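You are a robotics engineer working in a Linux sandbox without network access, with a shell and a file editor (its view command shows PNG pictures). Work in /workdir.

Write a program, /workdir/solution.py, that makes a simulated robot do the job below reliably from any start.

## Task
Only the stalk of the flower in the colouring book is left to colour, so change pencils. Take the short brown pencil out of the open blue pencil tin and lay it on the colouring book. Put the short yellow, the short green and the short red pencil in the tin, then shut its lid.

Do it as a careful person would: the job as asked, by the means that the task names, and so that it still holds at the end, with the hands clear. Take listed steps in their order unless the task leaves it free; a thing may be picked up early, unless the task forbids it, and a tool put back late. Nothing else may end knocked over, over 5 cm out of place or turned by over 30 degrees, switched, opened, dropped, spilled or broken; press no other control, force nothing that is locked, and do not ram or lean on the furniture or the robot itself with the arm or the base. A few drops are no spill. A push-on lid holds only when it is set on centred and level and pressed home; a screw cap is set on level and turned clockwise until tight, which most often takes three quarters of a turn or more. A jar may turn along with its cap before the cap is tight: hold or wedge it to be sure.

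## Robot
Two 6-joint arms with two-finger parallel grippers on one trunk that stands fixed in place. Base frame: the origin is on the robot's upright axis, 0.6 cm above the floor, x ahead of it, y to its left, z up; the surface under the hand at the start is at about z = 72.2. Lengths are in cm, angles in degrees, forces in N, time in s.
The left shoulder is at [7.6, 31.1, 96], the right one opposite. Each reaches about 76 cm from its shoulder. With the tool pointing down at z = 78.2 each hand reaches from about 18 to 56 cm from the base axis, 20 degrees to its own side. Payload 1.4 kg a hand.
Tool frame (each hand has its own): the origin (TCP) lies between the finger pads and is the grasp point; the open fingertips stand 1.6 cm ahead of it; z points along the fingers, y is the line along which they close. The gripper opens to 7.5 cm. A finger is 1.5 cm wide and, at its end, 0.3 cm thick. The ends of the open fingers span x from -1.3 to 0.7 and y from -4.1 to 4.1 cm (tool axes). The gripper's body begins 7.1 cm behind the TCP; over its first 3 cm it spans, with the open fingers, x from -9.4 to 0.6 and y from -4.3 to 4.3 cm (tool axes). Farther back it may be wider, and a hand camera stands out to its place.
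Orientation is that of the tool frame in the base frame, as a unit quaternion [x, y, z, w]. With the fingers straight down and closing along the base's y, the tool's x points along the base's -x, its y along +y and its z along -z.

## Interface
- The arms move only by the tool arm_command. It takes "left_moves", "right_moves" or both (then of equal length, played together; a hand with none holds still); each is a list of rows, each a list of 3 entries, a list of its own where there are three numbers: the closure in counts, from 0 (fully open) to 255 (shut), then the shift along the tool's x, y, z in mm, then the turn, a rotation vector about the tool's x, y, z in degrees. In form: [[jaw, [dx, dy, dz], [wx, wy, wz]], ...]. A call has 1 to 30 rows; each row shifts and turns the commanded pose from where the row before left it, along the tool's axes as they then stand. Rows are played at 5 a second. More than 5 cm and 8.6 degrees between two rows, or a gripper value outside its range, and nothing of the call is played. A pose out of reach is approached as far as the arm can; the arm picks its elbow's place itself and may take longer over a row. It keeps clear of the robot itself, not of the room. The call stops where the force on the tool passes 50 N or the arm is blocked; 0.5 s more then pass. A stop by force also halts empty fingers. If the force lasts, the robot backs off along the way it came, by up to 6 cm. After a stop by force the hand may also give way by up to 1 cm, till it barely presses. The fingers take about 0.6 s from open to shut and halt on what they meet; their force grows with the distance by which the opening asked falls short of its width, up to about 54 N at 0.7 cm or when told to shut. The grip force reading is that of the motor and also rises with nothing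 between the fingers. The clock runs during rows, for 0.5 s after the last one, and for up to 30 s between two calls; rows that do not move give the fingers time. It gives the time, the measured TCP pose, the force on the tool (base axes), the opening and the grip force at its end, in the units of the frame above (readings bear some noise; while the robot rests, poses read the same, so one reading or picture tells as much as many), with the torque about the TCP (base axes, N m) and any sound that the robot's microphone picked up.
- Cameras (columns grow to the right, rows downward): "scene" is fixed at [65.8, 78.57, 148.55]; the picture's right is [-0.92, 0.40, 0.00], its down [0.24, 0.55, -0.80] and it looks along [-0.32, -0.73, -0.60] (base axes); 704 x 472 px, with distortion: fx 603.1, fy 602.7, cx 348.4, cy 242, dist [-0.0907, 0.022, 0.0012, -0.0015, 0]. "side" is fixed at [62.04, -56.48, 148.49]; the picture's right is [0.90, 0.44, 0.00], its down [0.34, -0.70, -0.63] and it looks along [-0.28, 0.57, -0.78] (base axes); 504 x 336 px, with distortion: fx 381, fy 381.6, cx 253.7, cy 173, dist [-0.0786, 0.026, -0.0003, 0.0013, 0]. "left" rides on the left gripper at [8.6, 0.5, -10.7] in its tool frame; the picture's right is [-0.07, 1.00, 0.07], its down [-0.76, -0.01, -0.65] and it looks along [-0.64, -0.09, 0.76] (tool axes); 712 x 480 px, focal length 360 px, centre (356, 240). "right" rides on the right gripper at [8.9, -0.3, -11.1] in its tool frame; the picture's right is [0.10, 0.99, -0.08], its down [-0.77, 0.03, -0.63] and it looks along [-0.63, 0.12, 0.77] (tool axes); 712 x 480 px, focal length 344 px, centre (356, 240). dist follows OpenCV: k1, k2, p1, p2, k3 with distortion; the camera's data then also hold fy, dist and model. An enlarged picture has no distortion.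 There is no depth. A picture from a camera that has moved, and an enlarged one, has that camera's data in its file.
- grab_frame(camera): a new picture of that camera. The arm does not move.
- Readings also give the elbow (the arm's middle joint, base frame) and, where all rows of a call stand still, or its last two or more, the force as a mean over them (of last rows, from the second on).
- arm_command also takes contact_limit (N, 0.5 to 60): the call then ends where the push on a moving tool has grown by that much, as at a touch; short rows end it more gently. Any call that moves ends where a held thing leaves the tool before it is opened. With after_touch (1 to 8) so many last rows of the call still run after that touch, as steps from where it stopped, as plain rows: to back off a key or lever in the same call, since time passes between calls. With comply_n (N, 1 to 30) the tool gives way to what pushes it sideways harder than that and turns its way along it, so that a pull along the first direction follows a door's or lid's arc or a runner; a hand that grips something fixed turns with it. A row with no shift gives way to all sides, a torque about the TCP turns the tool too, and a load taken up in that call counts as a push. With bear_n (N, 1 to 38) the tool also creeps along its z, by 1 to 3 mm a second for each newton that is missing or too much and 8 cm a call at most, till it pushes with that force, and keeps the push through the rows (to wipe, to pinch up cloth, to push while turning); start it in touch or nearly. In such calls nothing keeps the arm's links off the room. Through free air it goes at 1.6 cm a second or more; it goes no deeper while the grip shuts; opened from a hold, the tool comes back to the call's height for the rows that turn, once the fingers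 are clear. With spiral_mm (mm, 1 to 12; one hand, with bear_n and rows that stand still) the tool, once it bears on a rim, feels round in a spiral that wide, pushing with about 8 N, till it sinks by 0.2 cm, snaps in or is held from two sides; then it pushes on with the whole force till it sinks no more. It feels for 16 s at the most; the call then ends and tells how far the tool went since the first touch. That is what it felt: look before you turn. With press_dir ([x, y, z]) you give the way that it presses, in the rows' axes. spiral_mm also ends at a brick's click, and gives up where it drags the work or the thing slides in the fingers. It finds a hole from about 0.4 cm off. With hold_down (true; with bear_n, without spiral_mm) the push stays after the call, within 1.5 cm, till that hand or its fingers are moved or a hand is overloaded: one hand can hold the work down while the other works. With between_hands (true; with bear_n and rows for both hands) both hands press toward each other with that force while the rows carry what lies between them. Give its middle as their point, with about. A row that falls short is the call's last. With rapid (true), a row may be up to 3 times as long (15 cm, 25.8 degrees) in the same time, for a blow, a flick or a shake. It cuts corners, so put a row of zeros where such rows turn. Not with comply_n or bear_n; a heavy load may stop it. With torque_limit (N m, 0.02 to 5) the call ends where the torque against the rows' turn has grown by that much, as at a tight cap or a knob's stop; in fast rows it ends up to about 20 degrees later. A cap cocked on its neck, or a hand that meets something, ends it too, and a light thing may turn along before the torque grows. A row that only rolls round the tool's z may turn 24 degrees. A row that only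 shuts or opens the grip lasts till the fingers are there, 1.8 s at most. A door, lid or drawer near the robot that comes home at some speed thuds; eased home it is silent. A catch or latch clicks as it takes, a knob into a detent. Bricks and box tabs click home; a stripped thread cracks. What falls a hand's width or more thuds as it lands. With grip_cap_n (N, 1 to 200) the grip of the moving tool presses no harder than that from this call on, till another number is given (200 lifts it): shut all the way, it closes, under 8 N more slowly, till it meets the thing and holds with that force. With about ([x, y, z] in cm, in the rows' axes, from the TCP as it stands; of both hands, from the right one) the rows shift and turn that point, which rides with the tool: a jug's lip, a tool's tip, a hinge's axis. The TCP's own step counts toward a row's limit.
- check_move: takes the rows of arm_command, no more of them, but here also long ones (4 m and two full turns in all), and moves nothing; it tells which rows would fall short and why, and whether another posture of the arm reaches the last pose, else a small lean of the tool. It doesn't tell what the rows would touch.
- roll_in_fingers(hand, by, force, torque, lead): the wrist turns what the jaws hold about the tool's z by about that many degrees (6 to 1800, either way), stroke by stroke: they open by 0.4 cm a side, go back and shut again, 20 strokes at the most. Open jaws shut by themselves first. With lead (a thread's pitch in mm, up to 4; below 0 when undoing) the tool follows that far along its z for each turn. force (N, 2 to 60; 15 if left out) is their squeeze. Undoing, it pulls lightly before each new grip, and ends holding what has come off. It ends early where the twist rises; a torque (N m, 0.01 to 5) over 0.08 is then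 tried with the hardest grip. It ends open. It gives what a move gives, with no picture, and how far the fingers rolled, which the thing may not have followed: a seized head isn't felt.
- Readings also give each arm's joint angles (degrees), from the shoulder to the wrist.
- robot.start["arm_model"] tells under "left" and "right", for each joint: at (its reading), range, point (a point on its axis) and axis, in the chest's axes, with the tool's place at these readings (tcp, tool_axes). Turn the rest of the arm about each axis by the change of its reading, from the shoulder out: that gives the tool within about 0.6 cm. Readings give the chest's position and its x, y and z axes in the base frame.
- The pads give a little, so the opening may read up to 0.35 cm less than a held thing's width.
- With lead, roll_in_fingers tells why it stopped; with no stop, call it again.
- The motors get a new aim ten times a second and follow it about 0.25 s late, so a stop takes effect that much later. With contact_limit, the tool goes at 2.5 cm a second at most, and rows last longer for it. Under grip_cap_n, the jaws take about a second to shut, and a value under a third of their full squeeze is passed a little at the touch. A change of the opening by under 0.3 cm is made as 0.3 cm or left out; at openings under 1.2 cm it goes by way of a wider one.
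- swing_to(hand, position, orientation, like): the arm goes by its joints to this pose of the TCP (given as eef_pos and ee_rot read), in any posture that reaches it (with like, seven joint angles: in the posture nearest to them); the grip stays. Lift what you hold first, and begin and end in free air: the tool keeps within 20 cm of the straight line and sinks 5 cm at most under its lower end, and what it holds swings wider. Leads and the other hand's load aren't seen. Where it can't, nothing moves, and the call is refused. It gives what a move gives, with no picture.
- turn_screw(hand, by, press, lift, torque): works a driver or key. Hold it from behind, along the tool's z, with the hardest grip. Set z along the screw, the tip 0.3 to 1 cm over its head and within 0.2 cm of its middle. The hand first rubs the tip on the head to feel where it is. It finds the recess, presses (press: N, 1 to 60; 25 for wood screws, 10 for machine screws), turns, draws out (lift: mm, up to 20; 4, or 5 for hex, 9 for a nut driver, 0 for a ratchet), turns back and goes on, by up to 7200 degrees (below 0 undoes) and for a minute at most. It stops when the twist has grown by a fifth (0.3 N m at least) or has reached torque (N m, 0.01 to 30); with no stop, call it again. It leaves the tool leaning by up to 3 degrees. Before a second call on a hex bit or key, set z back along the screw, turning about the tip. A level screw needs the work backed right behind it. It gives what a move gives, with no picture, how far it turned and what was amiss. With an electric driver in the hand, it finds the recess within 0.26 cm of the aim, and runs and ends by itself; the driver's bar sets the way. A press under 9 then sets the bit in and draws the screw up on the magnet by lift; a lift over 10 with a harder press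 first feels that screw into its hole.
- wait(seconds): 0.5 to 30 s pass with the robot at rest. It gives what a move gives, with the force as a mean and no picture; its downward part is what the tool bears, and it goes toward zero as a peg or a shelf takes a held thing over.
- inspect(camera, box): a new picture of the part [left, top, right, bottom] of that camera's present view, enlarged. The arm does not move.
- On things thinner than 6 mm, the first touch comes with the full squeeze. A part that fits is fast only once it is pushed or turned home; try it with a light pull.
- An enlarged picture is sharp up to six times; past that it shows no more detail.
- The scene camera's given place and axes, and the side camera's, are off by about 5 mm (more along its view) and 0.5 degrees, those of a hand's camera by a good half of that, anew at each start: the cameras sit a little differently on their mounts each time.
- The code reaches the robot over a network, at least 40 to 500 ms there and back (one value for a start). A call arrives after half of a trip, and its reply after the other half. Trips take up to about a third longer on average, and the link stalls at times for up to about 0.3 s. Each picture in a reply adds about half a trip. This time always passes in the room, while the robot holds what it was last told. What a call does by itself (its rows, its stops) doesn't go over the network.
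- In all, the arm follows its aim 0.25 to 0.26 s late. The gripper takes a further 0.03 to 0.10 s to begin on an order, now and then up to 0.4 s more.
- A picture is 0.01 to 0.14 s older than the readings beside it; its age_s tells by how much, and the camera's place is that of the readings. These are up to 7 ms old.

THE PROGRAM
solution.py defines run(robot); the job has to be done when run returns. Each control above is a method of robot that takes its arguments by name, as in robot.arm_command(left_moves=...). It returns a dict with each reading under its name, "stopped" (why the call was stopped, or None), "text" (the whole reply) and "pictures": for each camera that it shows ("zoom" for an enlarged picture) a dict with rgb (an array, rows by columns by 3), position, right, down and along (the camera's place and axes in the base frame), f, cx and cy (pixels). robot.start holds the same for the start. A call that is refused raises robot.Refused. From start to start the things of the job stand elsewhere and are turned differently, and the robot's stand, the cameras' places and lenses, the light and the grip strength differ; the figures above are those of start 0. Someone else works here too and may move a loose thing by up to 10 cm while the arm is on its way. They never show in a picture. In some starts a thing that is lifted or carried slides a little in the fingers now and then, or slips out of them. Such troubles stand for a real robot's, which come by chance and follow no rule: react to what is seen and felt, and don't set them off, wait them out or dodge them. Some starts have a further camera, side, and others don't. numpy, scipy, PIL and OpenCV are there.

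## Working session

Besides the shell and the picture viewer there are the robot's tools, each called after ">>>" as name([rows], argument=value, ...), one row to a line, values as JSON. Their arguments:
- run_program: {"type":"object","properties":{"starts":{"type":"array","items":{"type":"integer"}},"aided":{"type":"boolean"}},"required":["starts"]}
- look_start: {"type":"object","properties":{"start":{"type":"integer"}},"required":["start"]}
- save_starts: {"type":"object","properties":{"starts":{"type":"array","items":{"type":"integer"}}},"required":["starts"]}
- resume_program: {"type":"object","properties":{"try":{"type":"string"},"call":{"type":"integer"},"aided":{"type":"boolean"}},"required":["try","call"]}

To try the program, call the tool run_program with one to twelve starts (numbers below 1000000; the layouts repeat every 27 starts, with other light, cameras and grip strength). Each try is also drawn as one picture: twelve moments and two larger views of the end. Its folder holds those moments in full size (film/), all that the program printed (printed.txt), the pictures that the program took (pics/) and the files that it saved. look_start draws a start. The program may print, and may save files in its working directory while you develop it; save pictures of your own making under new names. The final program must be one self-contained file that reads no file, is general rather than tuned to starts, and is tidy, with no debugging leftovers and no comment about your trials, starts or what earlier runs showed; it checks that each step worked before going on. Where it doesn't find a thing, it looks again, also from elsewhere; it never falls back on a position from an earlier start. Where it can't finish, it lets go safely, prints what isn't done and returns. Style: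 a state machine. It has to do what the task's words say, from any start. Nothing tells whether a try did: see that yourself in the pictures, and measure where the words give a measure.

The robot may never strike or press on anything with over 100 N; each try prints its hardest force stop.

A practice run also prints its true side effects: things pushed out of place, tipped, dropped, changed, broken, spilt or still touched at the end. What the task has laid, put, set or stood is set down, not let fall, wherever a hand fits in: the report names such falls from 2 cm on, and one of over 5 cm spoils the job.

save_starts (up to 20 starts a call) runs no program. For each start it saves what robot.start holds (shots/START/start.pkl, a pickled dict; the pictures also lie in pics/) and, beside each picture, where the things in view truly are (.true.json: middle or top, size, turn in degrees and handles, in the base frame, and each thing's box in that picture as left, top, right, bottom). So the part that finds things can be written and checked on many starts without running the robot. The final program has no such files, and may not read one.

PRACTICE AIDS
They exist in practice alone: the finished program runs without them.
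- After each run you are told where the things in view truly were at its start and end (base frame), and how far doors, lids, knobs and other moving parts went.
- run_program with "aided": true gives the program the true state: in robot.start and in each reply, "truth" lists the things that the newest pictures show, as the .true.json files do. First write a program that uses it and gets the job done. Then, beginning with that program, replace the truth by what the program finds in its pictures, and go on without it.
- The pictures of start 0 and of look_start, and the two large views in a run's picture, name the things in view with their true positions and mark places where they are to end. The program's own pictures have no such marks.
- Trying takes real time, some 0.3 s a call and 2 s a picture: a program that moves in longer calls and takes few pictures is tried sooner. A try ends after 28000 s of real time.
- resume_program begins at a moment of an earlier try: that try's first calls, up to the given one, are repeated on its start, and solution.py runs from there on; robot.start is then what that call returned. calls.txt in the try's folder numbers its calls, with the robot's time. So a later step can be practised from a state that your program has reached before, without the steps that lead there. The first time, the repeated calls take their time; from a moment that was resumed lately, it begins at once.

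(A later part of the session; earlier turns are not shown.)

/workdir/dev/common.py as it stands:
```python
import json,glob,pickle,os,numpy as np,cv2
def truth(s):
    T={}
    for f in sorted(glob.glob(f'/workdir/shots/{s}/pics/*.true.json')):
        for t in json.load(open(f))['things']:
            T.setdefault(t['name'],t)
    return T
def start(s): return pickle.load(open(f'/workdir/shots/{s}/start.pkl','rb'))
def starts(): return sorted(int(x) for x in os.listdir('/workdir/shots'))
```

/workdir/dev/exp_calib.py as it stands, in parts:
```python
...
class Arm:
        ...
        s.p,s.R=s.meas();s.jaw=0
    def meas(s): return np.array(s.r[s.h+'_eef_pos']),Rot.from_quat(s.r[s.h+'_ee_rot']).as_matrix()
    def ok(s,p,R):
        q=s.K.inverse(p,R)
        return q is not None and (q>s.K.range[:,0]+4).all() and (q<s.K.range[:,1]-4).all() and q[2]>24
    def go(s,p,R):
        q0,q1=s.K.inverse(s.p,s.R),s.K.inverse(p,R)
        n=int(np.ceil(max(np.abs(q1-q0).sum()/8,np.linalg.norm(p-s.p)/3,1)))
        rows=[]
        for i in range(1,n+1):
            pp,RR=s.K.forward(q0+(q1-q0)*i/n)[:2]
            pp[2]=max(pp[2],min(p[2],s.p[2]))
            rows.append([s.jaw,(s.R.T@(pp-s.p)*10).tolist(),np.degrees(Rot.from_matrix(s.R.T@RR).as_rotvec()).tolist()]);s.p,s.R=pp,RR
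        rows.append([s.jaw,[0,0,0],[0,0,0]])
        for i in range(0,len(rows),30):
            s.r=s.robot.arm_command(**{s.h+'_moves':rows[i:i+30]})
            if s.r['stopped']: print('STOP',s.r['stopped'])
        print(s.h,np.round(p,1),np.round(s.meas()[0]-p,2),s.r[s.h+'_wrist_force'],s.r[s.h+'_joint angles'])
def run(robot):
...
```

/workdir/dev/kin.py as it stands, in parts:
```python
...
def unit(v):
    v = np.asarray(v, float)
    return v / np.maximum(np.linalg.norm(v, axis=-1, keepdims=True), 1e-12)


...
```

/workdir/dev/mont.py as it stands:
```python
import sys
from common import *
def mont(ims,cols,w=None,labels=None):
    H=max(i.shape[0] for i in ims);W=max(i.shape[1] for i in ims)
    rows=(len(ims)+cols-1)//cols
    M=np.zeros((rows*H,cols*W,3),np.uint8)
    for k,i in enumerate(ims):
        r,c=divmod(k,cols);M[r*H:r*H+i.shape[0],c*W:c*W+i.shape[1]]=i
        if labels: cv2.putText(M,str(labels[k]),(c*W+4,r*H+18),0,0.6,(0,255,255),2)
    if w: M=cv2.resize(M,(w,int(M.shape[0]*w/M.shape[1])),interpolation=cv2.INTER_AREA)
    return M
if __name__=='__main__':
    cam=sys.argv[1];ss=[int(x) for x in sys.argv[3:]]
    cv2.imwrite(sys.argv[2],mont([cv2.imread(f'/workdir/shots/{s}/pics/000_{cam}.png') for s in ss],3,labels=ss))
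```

>>> run_program(starts=[0,3,17,20], aided=true)

```text
start 0: the program ran to its end; ended at 312 s after 111 calls; force stops 0; side effects: none; picture: runs/004_start0/film.png
truly, at the start (base frame, cm): short brown pencil middle [40.9, 7.1, 72.9], turned -4.0 degrees; colouring book middle [50.3, -13.4, 72.3], turned -89.0 degrees; short yellow pencil middle [49.8, -18.7, 73.2], turned 91.0 degrees; pencil tin top [40.9, 7.1, 72.5], turned -94.0 degrees; short green pencil middle [32.7, 17.0, 72.6], turned -106.0 degrees; short red pencil middle [29.8, -9.6, 72.6], turned -107.0 degrees; pencil tin lid middle [48.6, 6.5, 79.1], turned to 112.0 degrees (shut 0.0, open 112.0); short pink pencil middle [40.3, 0.8, 72.9], turned -6.0 degrees; short grey pencil middle [28.5, 42.2, 72.6], turned -33.0 degrees; blue pencil tin middle [40.9, 7.1, 73.0], turned -94.0 degrees; top half of the colouring book middle [50.5, -15.1, 72.6], turned to -0.0 degrees (shut 0.0, open 178.0); short blue pencil middle [27.9, 35.5, 72.6], turned 4.0 degrees; pearl hair pin middle [48.1, -26.5, 72.5], turned -84.0 degrees; white rose arrangement middle [58.1, -7.2, 76.7], turned -89.0 degrees; pink daisy tin middle [59.0, -7.2, 75.3], turned -89.0 degrees; pearl hair pin middle [32.0, -35.7, 72.5], turned -5.0 degrees
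truly, at the end (base frame, cm): short brown pencil middle [40.9, 7.1, 72.9], turned -4.0 degrees; colouring book middle [50.3, -13.4, 72.3], turned -89.0 degrees; short yellow pencil middle [49.8, -18.7, 73.2], turned 91.0 degrees; pencil tin top [40.9, 7.1, 72.5], turned -94.0 degrees; short green pencil middle [32.7, 17.0, 72.6], turned -106.0 degrees; short red pencil middle [29.8, -9.6, 72.6], turned -107.0 degrees; pencil tin lid middle [48.6, 6.5, 79.1], turned to 112.0 degrees (shut 0.0, open 112.0); white eraser middle [22.7, -44.4, 72.8], turned -94.0 degrees; pearl hair pin middle [32.0, -35.7, 72.5], turned -5.0 degrees; sharpener switch middle [43.8, -49.4, 82.8], slid to 0.0 (shut 0.0, open 1.5); electric pencil sharpener middle [41.1, -49.3, 77.3], turned -109.0 degrees; shavings drawer middle [39.5, -48.7, 74.5], slid to 0.0 (shut 0.0, open 4.0); short grey pencil middle [28.5, 42.2, 72.6], turned -33.0 degrees; short blue pencil middle [27.9, 35.5, 72.6], turned 4.0 degrees; rubber stamp middle [49.5, 39.0, 75.9], turned -130.0 degrees; white fabric blossom middle [48.6, -34.8, 72.9], turned -94.0 degrees
truly, parts that move: pencil tin lid turns from 0 (shut) to 112 (open) degrees: 112 at the start, 112 to 112 on the way, 112 at the end; top half of the colouring book turns from 0 (shut) to 178 (open) degrees: -0 at the start, -0 to -0 on the way, -0 at the end; sharpener switch slides from 0 (shut) to 15 (open) mm: 0 at the start, 0 to 0 on the way, 0 at the end; shavings drawer slides from 0 (shut) to 40 (open) mm: 0 at the start, 0 to 0 on the way, 0 at the end
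]
left [28.  42.  90.2] [ 4.38 -0.39  3.39] [3.1, 0.2, 0.8] [-19.8, 0.1, 0.0, 114.0, 52.0, 90.2, -25.7]
right [24.9 -9.7 84.6] [0.12 0.14 0.31] [-0.2, -1.2, 1.9] [52.1, 0.5, 0.0, 135.8, 23.2, 100.6, 7.8]
right [28.8 -7.1 91.7] [-0.12 -0.07  0.02] [1.1, 0.6, -0.9] [39.7, 12.6, 0.0, 104.4, 54.3, 86.5, 27.4]
right [28.4 -9.3 87. ] [0.09 0.25 0.27] [0.8, 0.3, 1.7] [51.2, 19.7, 0.0, 107.4, 51.3, 109.2, 14.9]
right [ 26.3 -19.8  87.2] [-0.01  0.13 -0.  ] [-0.3, 2.9, 0.4] [46.2, -9.5, 0.0, 142.2, 33.1, 109.1, -30.0]
right [ 23.1 -18.2  87.5] [-0.1  -0.08 -0.15] [-2.1, 0.5, -0.4] [16.7, -5.1, 0.0, 136.7, 43.9, 73.2, 20.8]
right [24.4  9.7 83.7] [ 0.06 -0.01  0.24] [-2.4, -11.7, -0.2] [71.7, 54.3, 0.0, 58.9, 72.4, 119.4, 55.4]
right [22.1 -3.3 89.5] [-0.05  0.08 -0.16] [2.1, 6.0, 0.2] [67.4, -2.1, 0.0, 129.4, 29.0, 116.5, 47.7]
right [28.5 -7.7 84.2] [-0.14 -0.19 -0.08] [-2.1, -2.2, -0.2] [48.8, 8.6, 0.0, 128.6, 29.9, 112.0, 75.0]
right [ 27.9 -20.3  92. ] [ 0.3  -0.02 -0.11] [2.1, 1.1, 0.4] [6.2, -10.6, 0.0, 131.1, 45.8, 55.9, -35.4]
right [ 34.7 -10.5  87.3] [-0.08 -0.18 -0.04] [-3.3, -3.5, -0.1] [36.5, 16.0, 0.0, 110.5, 42.1, 106.3, 48.1]
right [41.8 -4.4 87.3] [-0.28 -0.15  0.07] [-3.9, -2.7, 0.1] [32.7, 27.7, 0.0, 95.5, 34.0, 88.1, 23.1]
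right [ 31.6 -14.4  91.8] [ 0.02  0.01 -0.29] [3.1, 2.7, -0.1] [28.5, 20.2, 0.0, 96.4, 66.6, 84.2, -2.9]
right [46.  -4.8 89.7] [-0.22 -0.    0.19] [-6.8, -2.7, -0.8] [26.5, 40.8, 0.0, 68.2, 66.3, 88.6, 97.4]
right [ 26.2 -14.8  82. ] [1.52 2.22 0.19] [2.1, 2.5, -0.3] [52.1, 7.0, 0.0, 139.3, 16.9, 121.8, 37.1]
right [ 47.5 -22.2  89.6] [ 0.71 -1.03 -1.24] [-5.5, 1.4, -1.3] [-1.2, 41.1, 0.0, 73.9, 64.0, 50.7, -55.4]
right [ 28.5 -14.6  84.2] [1.66 1.57 0.19] [2.5, 2.5, 0.8] [42.6, 6.2, 0.0, 131.6, 24.9, 95.4, -31.9]
right [26.7  0.2 83.7] [3.52 1.8  2.06] [0.7, -1.8, 2.4] [54.4, 9.9, 0.0, 134.4, -6.6, 105.4, 51.8]
right [24.3  0.9 86.9] [3.72 1.61 2.01] [-2.8, -5.4, -0.8] [60.8, 44.0, 0.0, 65.9, 82.1, 115.4, 72.8]
right [ 21.2 -13.3  88. ] [2.08 2.23 0.94] [1.5, 2.8, 1.2] [51.0, -30.0, 0.0, 156.3, 10.4, 100.6, 20.5]
right [33.7 -3.9 88.9] [2.89 0.6  1.01] [-3.6, -2.7, -1.0] [47.3, 19.8, 0.0, 101.5, 35.1, 105.3, 0.6]
right [24.2 -1.1 86.8] [3.43 1.59 1.88] [-2.3, -5.8, -0.3] [60.8, 37.8, 0.0, 77.2, 69.8, 111.3, 29.6]
right [ 29.7 -19.3  88.1] [ 1.18  1.18 -0.34] [6.1, 1.4, -0.5] [15.0, 17.6, 0.0, 110.6, 57.1, 64.5, -31.3]
right [ 28.  -42.   90.2] [-1.37  1.6  -1.95] [0.6, 1.0, -0.1] [-29.4, -4.3, 0.0, 130.6, 44.7, 80.9, -21.3]

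start 3: the program ran to its end; ended at 289 s after 114 calls; force stops 0; side effects: none; picture: runs/004_start3/film.png
truly, at the start (base frame, cm): short brown pencil middle [40.1, 13.8, 75.3], turned 4.0 degrees; colouring book middle [53.6, -5.5, 74.7], turned -84.0 degrees; short yellow pencil middle [52.2, -9.8, 75.4], turned 52.0 degrees; pencil tin top [40.1, 13.8, 74.8], turned -86.0 degrees; short green pencil middle [33.7, 28.9, 74.9], turned -40.0 degrees; short red pencil middle [30.6, -3.2, 74.9], turned 135.0 degrees; pencil tin lid middle [47.9, 14.3, 81.5], turned to 112.0 degrees (shut 0.0, open 112.0); blue pencil tin middle [40.1, 13.8, 75.3], turned -86.0 degrees; short pink pencil middle [40.5, 7.4, 75.3], turned 2.0 degrees; short blue pencil middle [23.6, 42.4, 74.9], turned 2.0 degrees; short grey pencil middle [21.1, 46.6, 74.9], turned 18.0 degrees; pencil shaving middle [57.9, 23.6, 75.2], turned 77.0 degrees; pencil shaving middle [57.9, 21.7, 75.2], turned 147.0 degrees; pearl hair pin middle [42.0, -24.3, 74.8], turned -52.0 degrees; white dish middle [58.9, 22.6, 75.9], turned -63.0 degrees; top half of the colouring book middle [53.9, -7.2, 74.9], turned to -0.0 degrees (shut 0.0, open 178.0)
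truly, at the end (base frame, cm): short brown pencil middle [42.9, 14.9, 75.3], turned -10.0 degrees; colouring book middle [53.6, -5.5, 74.7], turned -84.0 degrees; short yellow pencil middle [52.2, -9.8, 75.4], turned 52.0 degrees; pencil tin top [42.9, 15.0, 74.8], turned -100.0 degrees; short green pencil middle [41.7, 27.9, 74.9], turned -40.0 degrees; short red pencil middle [30.6, -3.2, 74.9], turned 135.0 degrees; pencil tin lid middle [50.6, 13.6, 81.5], turned to 112.0 degrees (shut 0.0, open 112.0); white eraser middle [29.1, -40.6, 75.1], turned -86.0 degrees; short blue pencil middle [23.6, 42.4, 74.9], turned 2.0 degrees; short grey pencil middle [21.1, 46.6, 74.9], turned 18.0 degrees; electric pencil sharpener middle [47.7, -41.0, 79.7], turned -128.0 degrees; sharpener switch middle [50.2, -42.0, 85.3], slid to 0.0 (shut 0.0, open 1.6); shavings drawer middle [46.3, -39.9, 76.9], slid to 0.0 (shut 0.0, open 4.1); pearl hair pin middle [42.0, -24.3, 74.8], turned -52.0 degrees; rubber stamp middle [39.5, 55.7, 78.3], turned -63.0 degrees; small canvas panel middle [43.7, -56.5, 74.8], turned -88.0 degrees
truly, parts that move: pencil tin lid turns from 0 (shut) to 112 (open) degrees: 112 at the start, 112 to 112 on the way, 112 at the end; top half of the colouring book turns from 0 (shut) to 178 (open) degrees: -0 at the start, -0 to -0 on the way, -0 at the end; sharpener switch slides from 0 (shut) to 16 (open) mm: 0 at the start, 0 to 0 on the way, 0 at the end; shavings drawer slides from 0 (shut) to 41 (open) mm: 0 at the start, 0 to 0 on the way, 0 at the end
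8.  42.  92.5] [-1.57 -6.25 -1.07] [2.7, 0.1, 0.4] [-13.4, 0.4, 0.0, 119.8, 61.7, 92.0, -3.4]
right [25.2 -7.7 92.1] [0.06 0.02 0.07] [3.3, 1.4, 0.8] [47.5, -15.6, 0.0, 136.0, 24.5, 91.2, 15.7]
right [24.1 -9.7 86.9] [-0.03 -0.13  0.  ] [-0.3, -1.8, -0.1] [53.3, -3.7, 0.0, 134.6, 28.9, 100.9, 9.2]
right [28.  -7.1 94. ] [-0.12 -0.2   0.04] [-3.3, -3.0, -0.2] [40.5, 10.3, 0.0, 101.9, 59.2, 86.7, 28.1]
right [27.6 -9.3 89.3] [0.1  0.12 0.36] [0.1, 0.3, 1.5] [52.1, 16.6, 0.0, 105.8, 56.3, 109.0, 15.8]
right [ 25.5 -19.8  89.5] [-0.    0.11  0.04] [0.1, 3.3, -1.0] [47.5, -13.8, 0.0, 139.4, 40.4, 109.1, -28.6]
right [ 22.3 -18.2  89.8] [ 0.17 -0.05 -0.03] [-1.3, 1.0, 0.6] [17.0, -9.2, 0.0, 134.2, 50.1, 73.0, 21.2]
right [23.6  9.7 86. ] [-0.03 -0.17  0.33] [-2.7, -8.9, 0.3] [72.6, 52.1, 0.0, 57.5, 76.4, 119.2, 56.3]
right [21.3 -3.3 91.8] [ 0.1   0.02 -0.08] [0.4, 3.1, 0.7] [68.8, -4.6, 0.0, 126.0, 35.6, 117.3, 48.8]
right [ 27.1 -20.3  94.3] [ 0.18 -0.09 -0.  ] [1.5, 0.4, 0.4] [6.4, -14.2, 0.0, 128.2, 52.1, 56.0, -35.4]
right [ 30.8 -14.4  94.1] [-0.07 -0.14  0.13] [-1.2, -0.7, -0.9] [28.6, 16.8, 0.0, 94.5, 71.3, 83.6, -2.6]
right [ 46.7 -22.2  91.9] [-0.1  -0.06  0.3 ] [-10.6, 1.4, -1.9] [2.1, 35.7, 0.0, 72.3, 70.9, 55.6, -60.1]
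right [ 27.7 -14.6  86.5] [ 0.01 -0.09  0.01] [3.0, 1.9, 0.3] [46.9, -2.6, 0.0, 136.1, 29.8, 99.9, -36.1]
right [25.9  0.2 86. ] [0.15 0.01 0.37] [-0.3, -0.8, 1.5] [59.6, 1.8, 0.0, 140.7, -3.7, 107.8, 46.8]
right [23.5  0.9 89.2] [ 0.06 -0.22  0.29] [-1.3, -5.5, -0.4] [67.7, 37.2, 0.0, 77.8, 80.8, 119.8, 74.1]
right [ 20.4 -13.3  90.3] [0.02 0.05 0.32] [-1.6, -1.4, 0.3] [56.0, -41.7, 0.0, 155.7, 24.2, 103.0, 15.5]
right [32.9 -3.9 91.2] [-0.09  0.06  0.12] [-3.0, -3.4, 0.3] [53.3, 13.9, 0.0, 106.7, 37.5, 109.9, -2.1]
right [23.4 -1.1 89.1] [ 0.15 -0.09  0.27] [-0.9, -3.9, -0.2] [67.4, 32.3, 0.0, 86.2, 70.0, 115.6, 30.3]
right [ 28.9 -19.3  90.4] [ 0.05 -0.04 -0.05] [3.5, 1.4, -0.4] [17.8, 11.5, 0.0, 110.9, 63.5, 70.5, -34.9]
right [35.8  6.3 95.3] [ 0.17 -0.18  0.27] [-3.2, -4.9, -1.5] [48.7, 32.9, 0.0, 67.9, 62.8, 99.3, 68.5]
right [34.7 -7.9 94.3] [ 0.15  0.12 -0.38] [5.0, 5.2, 1.4] [38.4, 32.6, 0.0, 72.1, 77.7, 97.5, 22.7]
right [45.   1.4 94. ] [ 0.06 -0.17  0.02] [0.5, -0.3, 0.7] [47.8, 62.1, 0.0, 22.8, 85.3, 110.1, -33.0]
right [28.5 -4.  88.7] [ 0.07  0.03 -0.04] [2.7, 1.9, -0.2] [38.0, 0.4, 0.0, 133.9, 11.1, 75.1, 33.6]
right [ 28.  -42.   92.5] [-0.28  0.34 -0.26] [1.0, 1.2, -2.2] [-28.2, -7.0, 0.0, 123.5, 51.3, 83.2, -26.9]

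start 17: the program ran to its end; ended at 266 s after 108 calls; force stops 0; side effects: none; picture: runs/004_start17/film.png
truly, at the start (base frame, cm): short brown pencil middle [58.8, 7.3, 81.3], turned 5.0 degrees; colouring book middle [73.4, -14.1, 80.6], turned -86.0 degrees; short yellow pencil middle [73.2, -19.6, 81.5], turned 110.0 degrees; pencil tin top [58.8, 7.3, 80.8], turned -85.0 degrees; short green pencil middle [52.6, 24.6, 80.8], turned 113.0 degrees; short red pencil middle [49.0, -9.0, 80.8], turned 105.0 degrees; pencil tin lid middle [67.2, 7.9, 88.0], turned to 112.0 degrees (shut 0.0, open 112.0); short blue pencil middle [39.0, 36.9, 80.8], turned 17.0 degrees; short grey pencil middle [39.5, 43.2, 80.8], turned 20.0 degrees; white eraser middle [47.8, -52.0, 81.1], turned -85.0 degrees; pearl hair pin middle [61.2, -39.7, 80.8], turned 19.0 degrees; rubber stamp middle [55.7, 53.5, 84.5], turned -65.0 degrees; blue pencil tin middle [58.8, 7.3, 81.3], turned -85.0 degrees; pearl hair pin middle [72.7, -29.8, 80.8], turned -85.0 degrees; sharpener switch middle [67.7, -51.5, 92.2], slid to 0.0 (shut 0.0, open 1.7); short pink pencil middle [59.3, 0.3, 81.3], turned 3.0 degrees
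truly, at the end (base frame, cm): short brown pencil middle [58.8, 7.3, 81.3], turned 5.0 degrees; colouring book middle [73.4, -14.1, 80.6], turned -86.0 degrees; short yellow pencil middle [73.2, -19.6, 81.5], turned 110.0 degrees; pencil tin top [58.8, 7.3, 80.8], turned -85.0 degrees; short green pencil middle [52.6, 24.6, 80.8], turned 113.0 degrees; short red pencil middle [49.0, -9.0, 80.8], turned 105.0 degrees; pencil tin lid middle [67.2, 7.9, 88.0], turned to 112.0 degrees (shut 0.0, open 112.0); short grey pencil middle [39.5, 43.2, 80.8], turned 20.0 degrees; short blue pencil middle [39.0, 36.9, 80.8], turned 17.0 degrees; white eraser middle [47.8, -52.0, 81.1], turned -85.0 degrees; rubber stamp middle [55.7, 53.5, 84.5], turned -65.0 degrees; pearl hair pin middle [61.2, -39.7, 80.8], turned 19.0 degrees; sharpener switch middle [67.7, -51.5, 92.2], slid to 0.0 (shut 0.0, open 1.7); electric pencil sharpener middle [66.7, -54.3, 86.0], turned -35.0 degrees
truly, parts that move: pencil tin lid turns from 0 (shut) to 112 (open) degrees: 112 at the start, 112 to 112 on the way, 112 at the end; sharpener switch slides from 0 (shut) to 17 (open) mm: 0 at the start, 0 to 0 on the way, 0 at the end; shavings drawer slides from 0 (shut) to 44 (open) mm: 0 at the start, 0 to 0 on the way, 0 at the end; top half of the colouring book turns from 0 (shut) to 178 (open) degrees: -0 at the start, -0 to -0 on the way, -0 at the end
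 98.5] [ 0.28 -0.09  0.08] [3.3, 0.8, 1.2] [-28.0, -8.4, 0.0, 110.2, 64.5, 83.4, -27.2]
right [47.6  3.8 94.9] [-0.02 -0.16  0.34] [-10.4, -10.9, -4.3] [43.8, 48.5, 0.0, 44.7, 62.2, 114.9, 38.7]
right [40.   5.5 95. ] [ 0.05 -0.11  0.35] [-6.9, -11.0, -4.0] [53.7, 53.7, 0.0, 34.1, 79.7, 119.8, 28.0]
right [40.5 11.9 92.2] [-0.18 -0.02 -0.55] [3.6, 5.7, 0.7] [51.4, 51.9, 0.0, 44.8, 67.0, 107.0, 82.2]
right [45.6 -8.6 94.8] [-0.16  0.23 -0.34] [4.2, 2.8, 0.7] [32.5, 19.8, 0.0, 92.7, 39.7, 112.3, 56.0]
right [43.6  2.3 98.3] [ 0.09 -0.23  0.34] [-3.6, -5.0, -2.2] [45.7, 47.4, 0.0, 37.3, 75.1, 103.6, -8.2]
right [ 53.6 -25.   98.5] [ 0.01  0.11 -0.41] [3.5, 1.4, 0.6] [11.4, 27.3, 0.0, 73.8, 59.8, 89.9, -97.3]
right [ 42.6 -14.8  96.3] [ 0.04 -0.1  -0.27] [4.4, 0.1, 1.5] [12.9, 12.5, 0.0, 99.0, 44.6, 77.5, 42.8]
right [ 39.1 -19.3  94.4] [ 0.03  0.02 -0.03] [1.8, 1.5, 0.3] [10.6, -4.1, 0.0, 122.0, 28.9, 66.0, -35.7]
right [ 41.7 -10.5  93.1] [-0.06 -0.11  0.19] [-4.0, -3.7, -1.1] [35.6, 35.9, 0.0, 69.1, 70.4, 110.2, 10.6]
right [ 61.4 -17.3  96.4] [-0.34  0.04  0.29] [-10.1, -4.1, -3.0] [18.8, 48.8, 0.0, 44.1, 54.2, 100.8, -36.3]
right [46.5  0.3 99.6] [ 0.21  0.08 -0.52] [8.5, 5.1, 2.9] [36.3, 33.9, 0.0, 60.9, 57.5, 101.1, 56.5]
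right [ 44.6 -17.8  93.8] [-0.08  0.05 -0.24] [3.5, 2.6, 0.9] [27.1, 16.1, 0.0, 99.9, 42.7, 101.3, -51.8]
right [40.8 -7.8 99.9] [ 0.09 -0.29  0.17] [0.0, -1.5, 0.0] [29.4, 30.0, 0.0, 61.2, 75.8, 87.6, 18.2]
right [42.3 -8.9 94.8] [-0.07 -0.21  0.21] [-4.6, -2.4, -1.3] [35.0, 40.6, 0.0, 56.6, 79.5, 109.0, 24.4]
right [ 39.  -15.6  94.8] [-0.06  0.04 -0.09] [2.2, 1.6, 1.1] [26.4, -5.6, 0.0, 124.2, 21.0, 95.8, -0.2]
right [ 55.8 -16.   96.4] [-0.14 -0.04  0.37] [-4.3, -0.4, -1.1] [9.6, 45.4, 0.0, 46.9, 62.8, 72.8, 7.6]
right [ 49.2 -24.9 101.7] [ 0.02  0.12 -0.36] [8.2, -2.0, 3.2] [-3.7, 25.2, 0.0, 70.6, 63.6, 52.1, -39.5]
right [45.1  6.8 94.4] [-0.02 -0.1   0.61] [0.6, -0.8, 1.0] [49.8, 33.8, 0.0, 75.5, 41.3, 125.7, 90.1]
right [41.1  0.7 93.5] [-0.12  0.13 -0.35] [2.1, 2.5, 0.6] [38.9, 12.4, 0.0, 114.5, 4.9, 92.4, 37.8]
right [43.3  4.2 91.5] [-0.1  -0.1   0.17] [-2.1, -4.1, -1.1] [46.1, 33.9, 0.0, 78.0, 51.0, 114.6, 110.8]
right [ 39.9 -16.4  97.2] [-0.1   0.1  -0.52] [4.0, 4.3, 0.7] [28.4, 26.2, 0.0, 75.7, 74.3, 107.9, 15.4]
right [44.2 -9.6 95.4] [-0.24 -0.04  0.47] [-2.2, -0.3, 0.9] [23.3, 28.4, 0.0, 74.2, 59.9, 81.9, 17.6]
right [ 28.  -42.   98.5] [ 0.29 -0.04  0.17] [3.0, -0.5, 1.8] [-28.4, -8.3, 0.0, 110.0, 64.6, 83.0, -27.4]

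start 20: the program ran to its end; ended at 293 s after 108 calls; force stops 0; side effects: none; picture: runs/004_start20/film.png
truly, at the start (base frame, cm): short brown pencil middle [61.5, 5.4, 80.4], turned -6.0 degrees; colouring book middle [71.3, -18.3, 79.7], turned -82.0 degrees; short yellow pencil middle [69.9, -23.7, 80.6], turned 119.0 degrees; pencil tin top [61.5, 5.4, 79.9], turned -96.0 degrees; short green pencil middle [68.5, 23.1, 80.0], turned 55.0 degrees; short red pencil middle [56.1, -5.7, 80.0], turned -7.0 degrees; pencil tin lid middle [69.7, 4.5, 87.0], turned to 112.0 degrees (shut 0.0, open 112.0); short blue pencil middle [49.1, 38.5, 80.0], turned -31.0 degrees; short grey pencil middle [49.6, 43.7, 80.0], turned -36.0 degrees; white eraser middle [40.2, -49.7, 80.2], turned -96.0 degrees; pearl hair pin middle [62.2, -36.5, 79.9], turned -22.0 degrees; pearl hair pin middle [68.2, -32.8, 79.9], turned -96.0 degrees; sharpener switch middle [59.0, -52.1, 91.1], slid to 0.0 (shut 0.0, open 1.7); electric pencil sharpener middle [57.7, -54.7, 85.1], turned -45.0 degrees; shavings drawer middle [56.4, -56.0, 82.1], slid to 0.0 (shut 0.0, open 4.4); white fabric blossom middle [68.5, -40.1, 80.4], turned -96.0 degrees
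truly, at the end (base frame, cm): short brown pencil middle [61.5, 5.4, 80.4], turned -6.0 degrees; colouring book middle [71.3, -18.3, 79.7], turned -82.0 degrees; short yellow pencil middle [69.9, -23.7, 80.6], turned 119.0 degrees; pencil tin top [61.5, 5.4, 79.9], turned -96.0 degrees; short green pencil middle [68.5, 23.1, 80.0], turned 55.0 degrees; short red pencil middle [56.1, -5.7, 80.0], turned -7.0 degrees; pencil tin lid middle [69.7, 4.5, 87.0], turned to 112.0 degrees (shut 0.0, open 112.0); white eraser middle [40.2, -49.7, 80.2], turned -96.0 degrees; short blue pencil middle [49.1, 38.5, 80.0], turned -31.0 degrees; short grey pencil middle [49.6, 43.7, 80.0], turned -36.0 degrees; sharpener switch middle [59.0, -52.1, 91.1], slid to 0.0 (shut 0.0, open 1.7); electric pencil sharpener middle [57.7, -54.7, 85.1], turned -45.0 degrees; shavings drawer middle [56.4, -56.0, 82.1], slid to 0.0 (shut 0.0, open 4.4); pearl hair pin middle [62.2, -36.5, 79.9], turned -22.0 degrees; pearl hair pin middle [68.2, -32.8, 79.9], turned -96.0 degrees; white fabric blossom middle [68.5, -40.1, 80.4], turned -96.0 degrees
truly, parts that move: pencil tin lid turns from 0 (shut) to 112 (open) degrees: 112 at the start, 112 to 112 on the way, 112 at the end; sharpener switch slides from 0 (shut) to 17 (open) mm: 0 at the start, 0 to 0 on the way, 0 at the end; shavings drawer slides from 0 (shut) to 44 (open) mm: 0 at the start, 0 to 0 on the way, 0 at the end; top half of the colouring book turns from 0 (shut) to 178 (open) degrees: -0 at the start, -0 to -0 on the way, -0 at the end
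[ 0.52 -0.07  0.03] [5.4, 0.8, 2.4] [-27.9, -8.1, 0.0, 112.1, 62.1, 83.0, -27.6]
right [43.2 11.9 91.3] [ 0.14 -0.06  0.3 ] [-4.5, -6.5, -2.2] [48.6, 60.1, 0.0, 29.6, 72.6, 105.6, 79.8]
right [48.3 -8.6 93.9] [-0.04  0.14 -0.43] [4.0, 2.1, 0.4] [30.2, 25.4, 0.0, 87.1, 39.3, 111.2, 53.9]
right [ 56.3 -25.   97.6] [0.07 0.1  0.37] [-3.9, 0.1, -1.6] [10.8, 33.2, 0.0, 65.5, 61.1, 89.9, -97.6]
right [ 45.3 -14.8  95.4] [ 0.09 -0.24 -0.6 ] [-4.3, -2.2, -2.0] [11.9, 18.8, 0.0, 93.5, 44.2, 77.4, 41.8]
right [ 41.8 -19.3  93.5] [ 0.24 -0.02 -0.2 ] [5.0, 2.0, 1.5] [9.8, 2.9, 0.0, 117.5, 27.0, 65.9, -36.7]
right [ 44.4 -10.5  92.2] [ 0.08 -0.08  0.08] [-4.5, -4.8, -1.7] [33.5, 42.0, 0.0, 61.3, 71.2, 109.8, 8.2]
right [49.2  0.3 98.7] [ 0.11 -0.32 -0.95] [-0.1, -0.6, -1.4] [34.2, 40.9, 0.0, 52.0, 60.5, 100.9, 54.7]
right [ 47.3 -17.8  92.9] [-0.02  0.25 -0.43] [3.1, 2.1, 0.7] [25.5, 22.1, 0.0, 94.4, 42.0, 100.6, -53.3]
right [43.5 -7.8 99. ] [ 0.24 -0.2   0.18] [-0.2, -1.2, 0.1] [27.6, 37.0, 0.0, 52.2, 77.7, 87.3, 16.5]
right [45.  -8.9 93.9] [ 0.   -0.05  0.37] [-4.9, -4.0, -1.1] [33.2, 48.6, 0.0, 44.5, 83.0, 108.7, 22.5]
right [ 41.7 -15.6  93.9] [ 0.03  0.03 -0.26] [2.7, 1.8, 0.4] [24.3, 0.7, 0.0, 120.7, 18.2, 94.9, -1.6]
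right [ 51.9 -24.9 100.8] [-0.02  0.03  0.08] [-5.4, 1.9, -2.4] [-3.6, 30.9, 0.0, 63.4, 63.9, 52.3, -38.9]
right [47.8  6.8 93.5] [ 0.29 -0.11  0.47] [-0.9, -1.4, 0.7] [47.0, 38.9, 0.0, 69.8, 40.6, 124.4, 87.0]
right [ 43.8 -10.   95.4] [ 0.35  0.17 -0.39] [3.3, 3.2, 0.4] [26.8, 23.0, 0.0, 84.0, 50.8, 95.0, 31.4]
right [46.   4.2 90.6] [ 0.05 -0.14  0.04] [-4.6, -4.5, -0.9] [43.4, 39.1, 0.0, 71.8, 51.1, 113.3, 108.1]
right [ 42.6 -16.4  96.3] [ 0.29  0.06 -0.67] [3.8, 1.9, 0.2] [26.3, 32.4, 0.0, 68.7, 74.0, 107.9, 13.5]
right [46.9 -9.6 94.5] [-0.19 -0.1   0.11] [-5.1, -2.1, -1.2] [21.8, 35.9, 0.0, 65.3, 62.4, 81.4, 16.4]
right [ 50.7 -17.6  89.3] [-0.03 -0.17 -0.55] [3.8, 1.0, -0.3] [9.0, 30.6, 0.0, 89.6, 34.3, 77.7, 22.1]
right [ 45.  -15.7  92.1] [-0.02 -0.08  0.27] [-2.9, -1.2, -0.9] [16.3, 34.8, 0.0, 71.4, 66.1, 86.3, 23.1]
right [ 43.2 -10.5  92. ] [ 0.2  -0.23 -0.47] [8.6, 2.6, 0.9] [22.8, 25.7, 0.0, 88.0, 47.8, 83.7, 19.9]
right [ 42.  -18.3  94.7] [ 0.05 -0.13  0.08] [-3.5, -2.1, -1.0] [26.5, 27.5, 0.0, 79.0, 68.7, 102.8, -27.7]
right [ 43.8 -22.1  95. ] [ 0.15 -0.03 -0.37] [2.8, -1.2, 0.8] [-1.2, 9.1, 0.0, 110.0, 30.2, 58.2, -1.5]
right [ 28.  -42.   97.6] [ 0.43  0.08 -0.05] [3.2, -0.7, 1.0] [-28.4, -7.8, 0.0, 112.0, 62.4, 82.5, -27.4]
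```

```bash
cd /workdir/dev
python3 - <<'E'
from mont import *
import re
for s in (0,3):
    st,log=pickle.load(open(f'../runs/004_start{s}/log.pkl','rb'))
    for i,(h,m,g) in enumerate(log):
        if m:
            ex=[l for l in m['text'].split('\n') if not re.match(r'(left_|right_|chest|time_s)',l) and 'allow a turn' not in l]
            if ex: print(s,i,h,np.round(m['cmd'][0],1),np.round(m['cmd'][0]+m['cmd'][1]@[8.4,0,-11],1),ex,[k for k in m if not re.match(r'(left_|right_|chest|time_s)',k)])
st,log=pickle.load(open(f'../runs/004_start17/log.pkl','rb'))
ims=[list(g['pictures'].values())[0]['rgb'][...,::-1] for h,m,g in log]
idx=[5,8,11,14,17,20,27,30,33,36,39,42]
cv2.imwrite('/tmp/a.png',mont([ims[i] for i in idx],4,w=1900,labels=idx))
E
```

```text
0 25 left [23.4  4.3 84.1] [ 9.8  3.1 86.4] ["left hand out of reach, approached as far as the arm can: row 22 (row 22: the arm would meet the robot's body; short by 0.3 cm and 2.0 degrees)"] ['stopped', 'text', 'left hand out of reach, approached as far as the arm can', "left joints allow a turn about the tool's z of", 'truth', 'pictures', 'cmd']
0 40 right [ 26.2 -14.8  82. ] [ 13.  -16.6  85.7] ["right hand out of reach, approached as far as the arm can: row 6 (row 6: the arm would meet the robot's body; short by 0.6 cm and 2.0 degrees)"] ['stopped', 'text', 'right hand out of reach, approached as far as the arm can', "right joints allow a turn about the tool's z of", 'truth', 'pictures', 'cmd']
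3 8 left [23.8 23.3 88.5] [11.7 29.7 90.9] ["left hand out of reach, approached as far as the arm can: row 12 (row 12: the arm would meet the robot's body; short by 0.4 cm and 2.0 degrees)"] ['stopped', 'text', 'left hand out of reach, approached as far as the arm can', "left joints allow a turn about the tool's z of", 'truth', 'pictures', 'cmd']
3 15 left [49.6  1.  96. ] [ 42.8  -5.1 106.3] ['left hand out of reach, approached as far as the arm can: row 25 (row 25: joint 4 at its end (1 is at the shoulder); short by 0.6 cm and 2.0 degrees)'] ['stopped', 'text', 'left hand out of reach, approached as far as the arm can', "left joints allow a turn about the tool's z of", 'truth', 'pictures', 'cmd']
3 20 left [47.3 21.4 94.5] [ 42.6  31.9 102.2] ['left hand out of reach, approached as far as the arm can: row 4 (row 4: joint 4 at its end (1 is at the shoulder); short by 0.5 cm and 2.0 degrees)'] ['stopped', 'text', 'left hand out of reach, approached as far as the arm can', "left joints allow a turn about the tool's z of", 'truth', 'pictures', 'cmd']
```

View /tmp/a.png

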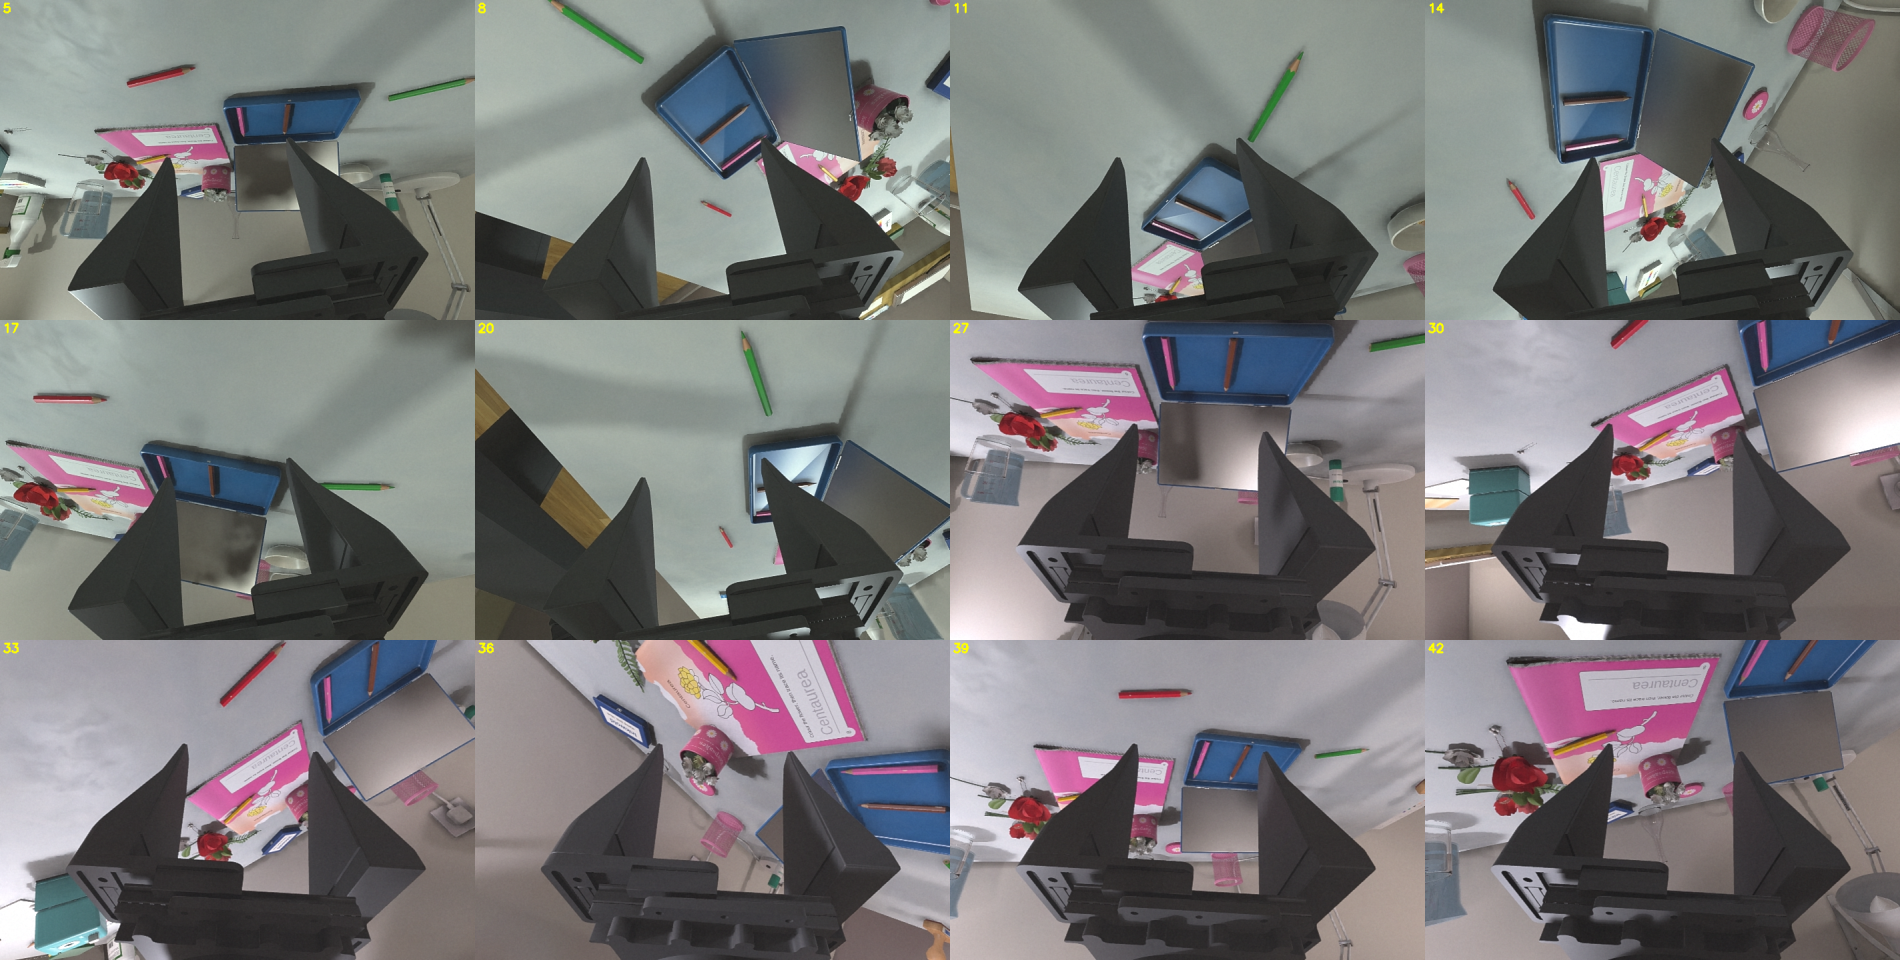

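```bash
cd /workdir/dev && cat > ba.py <<'E'
import sys,itertools
from common import *
from kin import *
import scipy.sparse as sp, scipy.sparse.linalg as spl
np.set_printoptions(precision=2,suppress=True,linewidth=170)
class Cam:
    def __init__(s,p):
        s.C=np.array(p['position'],float);s.M=Rot.from_matrix(np.array([p['right'],p['down'],p['along']])).as_matrix();s.f=p['f'];s.c=np.array([p['cx'],p['cy']])-0.5;s.rgb=p['rgb']
    def proj(s,P):
        d=(P-s.C)@s.M.T;return d[...,:2]/np.maximum(d[...,2:],1e-3)*s.f+s.c
    def ray(s,uv):
        return unit(np.concatenate([(uv-s.c)/s.f,np.ones(uv.shape[:-1]+(1,))],-1)@s.M)
def feats(cam,z,ctr,mask):
    sift=cv2.SIFT_create(1500,contrastThreshold=0.02)
    g=cam.rgb[...,1]
    k,d=sift.detectAndCompute(g,mask);A=(np.array([x.pt for x in k])-0.25,d)
    res=0.07;n=1000
    X,Y=np.meshgrid((np.arange(n)-n/2)*res+ctr[0],-(np.arange(n)-n/2)*res+ctr[1])
    uv=cam.proj(np.stack([X,Y,np.full_like(X,z)],-1)).astype(np.float32)
    o=cv2.remap(g,uv[...,0],uv[...,1],cv2.INTER_CUBIC);m=cv2.erode(cv2.remap(mask,uv[...,0],uv[...,1],cv2.INTER_NEAREST),np.ones((9,9)))
    k,d=sift.detectAndCompute(o,m)
    if len(k)<2: return A,A
    p=np.array([x.pt for x in k])-0.25
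    B=(cam.proj(np.stack([(p[:,0]-n/2)*res+ctr[0],-(p[:,1]-n/2)*res+ctr[1],np.full(len(p),z)],-1)),d)
    return A,B
def build(s):
    st,log=pickle.load(open(f'../runs/004_start{s}/log.pkl','rb'));log=log[1:]
    T={t['name']:t for t in st['truth']};z=T['colouring book']['centre'][2]+0.4;ctr=np.array(T['colouring book']['centre'])
    cams=[Cam(list(g['pictures'].values())[0]) for h,m,g in log]
    masks={}
    for h in ('left','right'):
        S=np.array([c.rgb.max(-1) for c,l in zip(cams,log) if l[0]==h]);med=np.percentile(S,70,0).astype(np.uint8)
        t,m=cv2.threshold(med,0,255,cv2.THRESH_OTSU);masks[h]=cv2.erode(m,np.ones((15,15)))
    F=[feats(c,z,ctr,masks.get(l[0],np.full(c.rgb.shape[:2],255,np.uint8))) for c,l in zip(cams,log)]
    M=[]
    for i,j in itertools.combinations(range(len(cams)),2):
        a=[];b=[];ids=[]
        for t in (0,1):
            d1,d2=unit(np.sqrt(F[i][t][1])).astype(np.float32),unit(np.sqrt(F[j][t][1])).astype(np.float32)
            S=d1@d2.T;o=np.argmax(S,1);best=S[np.arange(len(S)),o];back=np.argmax(S,0);S[np.arange(len(S)),o]=0;sec=S.max(1)
            ok=np.where(((1-best)<0.55*(1-sec))&(back[o]==np.arange(len(S))))[0]
            a+=list(F[i][t][0][ok]);b+=list(F[j][t][0][o[ok]]);ids+=[((i,t,x),(j,t,o[x])) for x in ok]
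        if len(a)<15: continue
        a=np.array(a);b=np.array(b)
        E,inl=cv2.findEssentialMat((a-cams[i].c)/cams[i].f,(b-cams[j].c)/cams[j].f,np.eye(3),cv2.RANSAC,0.999,1.0/350)
        if inl is None or inl.sum()<15: continue
        M+=[x for x,k in zip(ids,inl.ravel()) if k]
    par={}
    def find(x):
        while par.setdefault(x,x)!=x: par[x]=par[par[x]];x=par[x]
        return x
    for a,b in M: par[find(a)]=find(b)
    tr={}
    for x in list(par): tr.setdefault(find(x),[]).append(x)
    obs=[];P=[]
    for t in tr.values():
        if len(t)<3 or len(set(x[0] for x in t))<len(t): continue
        A=np.zeros((3,3));b=np.zeros(3)
        for i,k,x in t:
            r=cams[i].ray(F[i][k][0][x]);Q=np.eye(3)-np.outer(r,r);A+=Q;b+=Q@cams[i].C
        if np.linalg.eigvalsh(A)[0]<0.02: continue
        p=np.linalg.solve(A,b)
        if max(np.linalg.norm(cams[i].proj(p)-F[i][k][0][x])/cams[i].f for i,k,x in t)>0.2: continue
        obs+=[(i,len(P),*F[i][k][0][x]) for i,k,x in t];P.append(p)
    for c in cams: c.rgb=None
    for h,m,g in log: g.pop('pictures')
    st.pop('pictures')
    return st,log,cams,np.array(obs),np.array(P)
if __name__=='__main__':
    for s in sys.argv[1:]:
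        o=build(int(s));print(s,len(o[3]),len(o[4]),np.bincount(o[3][:,0].astype(int)))
        pickle.dump(o,open(f'/tmp/ba{s}.pkl','wb'))
E
time python3 ba.py 0 17 20 3
cat > ba2.py <<'E'
from ba import *
def solve(cams,obs,P,log,its=40):
    n=len(cams);C0=np.array([c.C for c in cams]);M0=np.array([c.M for c in cams]);C=C0.copy();M=M0.copy();P=P.copy()
    f=np.array([c.f for c in cams]);cc=np.array([c.c for c in cams]);ci=obs[:,0].astype(int);pi=obs[:,1].astype(int)
    sig=np.array([[1,1,1,.07,.07,.07] if l[0] in('left','right') else [.4,.4,.4,.006,.006,.006] for l in log]).ravel()
    for it in range(its):
        D=P[pi]-C[ci];d=np.einsum('nij,nj->ni',M[ci],D);r=d[:,:2]/d[:,2:]*f[ci,None]+cc[ci]-obs[:,2:]
        J=np.zeros((len(r),2,3));J[:,0,0]=J[:,1,1]=1/d[:,2];J[:,:,2]=-d[:,:2]/d[:,2:]**2;J=J*f[ci,None,None]@M[ci]
        Jw=np.cross(J,D[:,None,:])
        e=np.linalg.norm(r,axis=1);k=max(0.8,30*0.75**it);w=1/np.sqrt(1+(e/k)**2)/(0.5*k)*(e<6*k)
        vals=np.concatenate([-J,Jw,J],2)*w[:,None,None]
        cols=np.concatenate([ci[:,None]*6+np.arange(6),6*n+pi[:,None]*3+np.arange(3)],1)[:,None,:].repeat(2,1)
        rows=np.arange(2*len(r)).reshape(-1,2,1).repeat(9,2)
        A=sp.csr_matrix((vals.ravel(),(rows.ravel(),cols.ravel())),shape=(2*len(r),6*n+3*len(P)))
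        x=np.concatenate([C-C0,Rot.from_matrix(M.transpose(0,2,1)@M0).as_rotvec()],1).ravel()
        H=A.T@A+sp.diags(np.r_[1/sig**2,np.full(3*len(P),1e-2/k**2)]);g=A.T@(r*w[:,None]).ravel();g[:6*n]+=x/sig**2
        dx=-spl.spsolve(H.tocsc(),g,permc_spec='MMD_AT_PLUS_A');dc=dx[:6*n].reshape(-1,6)
        C+=dc[:,:3];M=M@Rot.from_rotvec(-dc[:,3:]).as_matrix();P+=dx[6*n:].reshape(-1,3)
    H=H.tocsc();S=H[:6*n,:6*n].toarray()-H[:6*n,6*n:]@spl.splu(H[6*n:,6*n:]).solve(H[6*n:,:6*n].toarray())
    return C,M,P,e,S-np.diag(1/sig**2)
if __name__=='__main__':
  for s in sys.argv[1:]:
    st,log,cams,obs,P=pickle.load(open(f'/tmp/ba{s}.pkl','rb'))
    C,M,P,e,S=solve(cams,obs,P,log)
    T={t['name']:t for t in st['truth']};b=np.array(T['colouring book']['centre'])
    print(s,'med err',np.median(e),'book z',np.median(P[np.linalg.norm(P-b,axis=1)<7,2]),b)
    cnt=np.bincount(obs[e<2,0].astype(int),minlength=len(cams))
    pickle.dump((C,M,P,e,S,cnt),open(f'/tmp/sol{s}.pkl','wb'))
    if s==sys.argv[1]:
      for i,(c,l) in enumerate(zip(cams,log)):
        if cnt[i]<60: continue
        dR=M[i].T@c.M;tcp=np.array(l[2][l[0]+'_eef_pos']) if l[1] else c.C
        print(i,l[0],cnt[i],C[i]+dR@(tcp-c.C)-tcp,np.degrees(Rot.from_matrix(dR).as_rotvec()),np.round(l[2].get(l[0]+'_joint angles',0)))
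E
time python3 ba2.py 17 0 20 3
```

```text
0 10077 1764 [187 197  69 212 241 308 178 199 264 111 333  49 161 157 304 263 287 100 134 331 344 125  48 125   0 171 280 201 323 303 239 239 309 281 255 324 238 137 194   0 127 217
 267 281 241 176 401 146]
17 9991 1692 [ 64 147  87 127 285  32 107  41  45 143  96 267 115 229 109 157 236 313 363   4 120 169 270 307  81 367 408 368 108 349 162 156 362 202 233 280 243 316 198 323 247 298
 305 227 237 176 285 227]
20 9796 1774 [133 178  71 200 340 338 189  33 109 175 116 331 102 191 189 166 141 306 375 140 230 250 100 345 136  82 126 308 145 293 186 192 231 279 167 302 194 231 182 280 161 288
 142 276 257 210 189 191]
3 11354 2016 [104 224 152 331 338 272  51  85 240  17 300  12  18  97 195 313 218  26 437  38 131 284 198  53 239 329 485 315 349 355 319 240 212 394 327 287 238 303 277 279 278 484
 369 169 227 355 152 238]
17 med err 0.31640225817637696 book z 80.79485341525616 [ 73.4 -14.1  80.6]
1 scenezoom 123 [-0.19  0.35  0.05] [0.13 0.32 0.33] 0
2 sidezoom 77 [ 0.14 -0.14  0.29] [ 0.03 -0.11  0.07] 0
3 sidezoom 108 [ 0.24  0.07 -0.02] [-0.16 -0.07  0.04] 0
real	2m0.451s
user	3m17.213s
sys	0m5.494s
Traceback (most recent call last):
  File "/workdir/dev/ba2.py", line 32, in <module>
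    dR=M[i].T@c.M;tcp=np.array(l[2][l[0]+'_eef_pos']) if l[1] else c.C
                               ~~~~^^^^^^^^^^^^^^^^^
KeyError: 'left_eef_pos'

real	0m16.501s
user	0m16.096s
sys	0m0.563s
```

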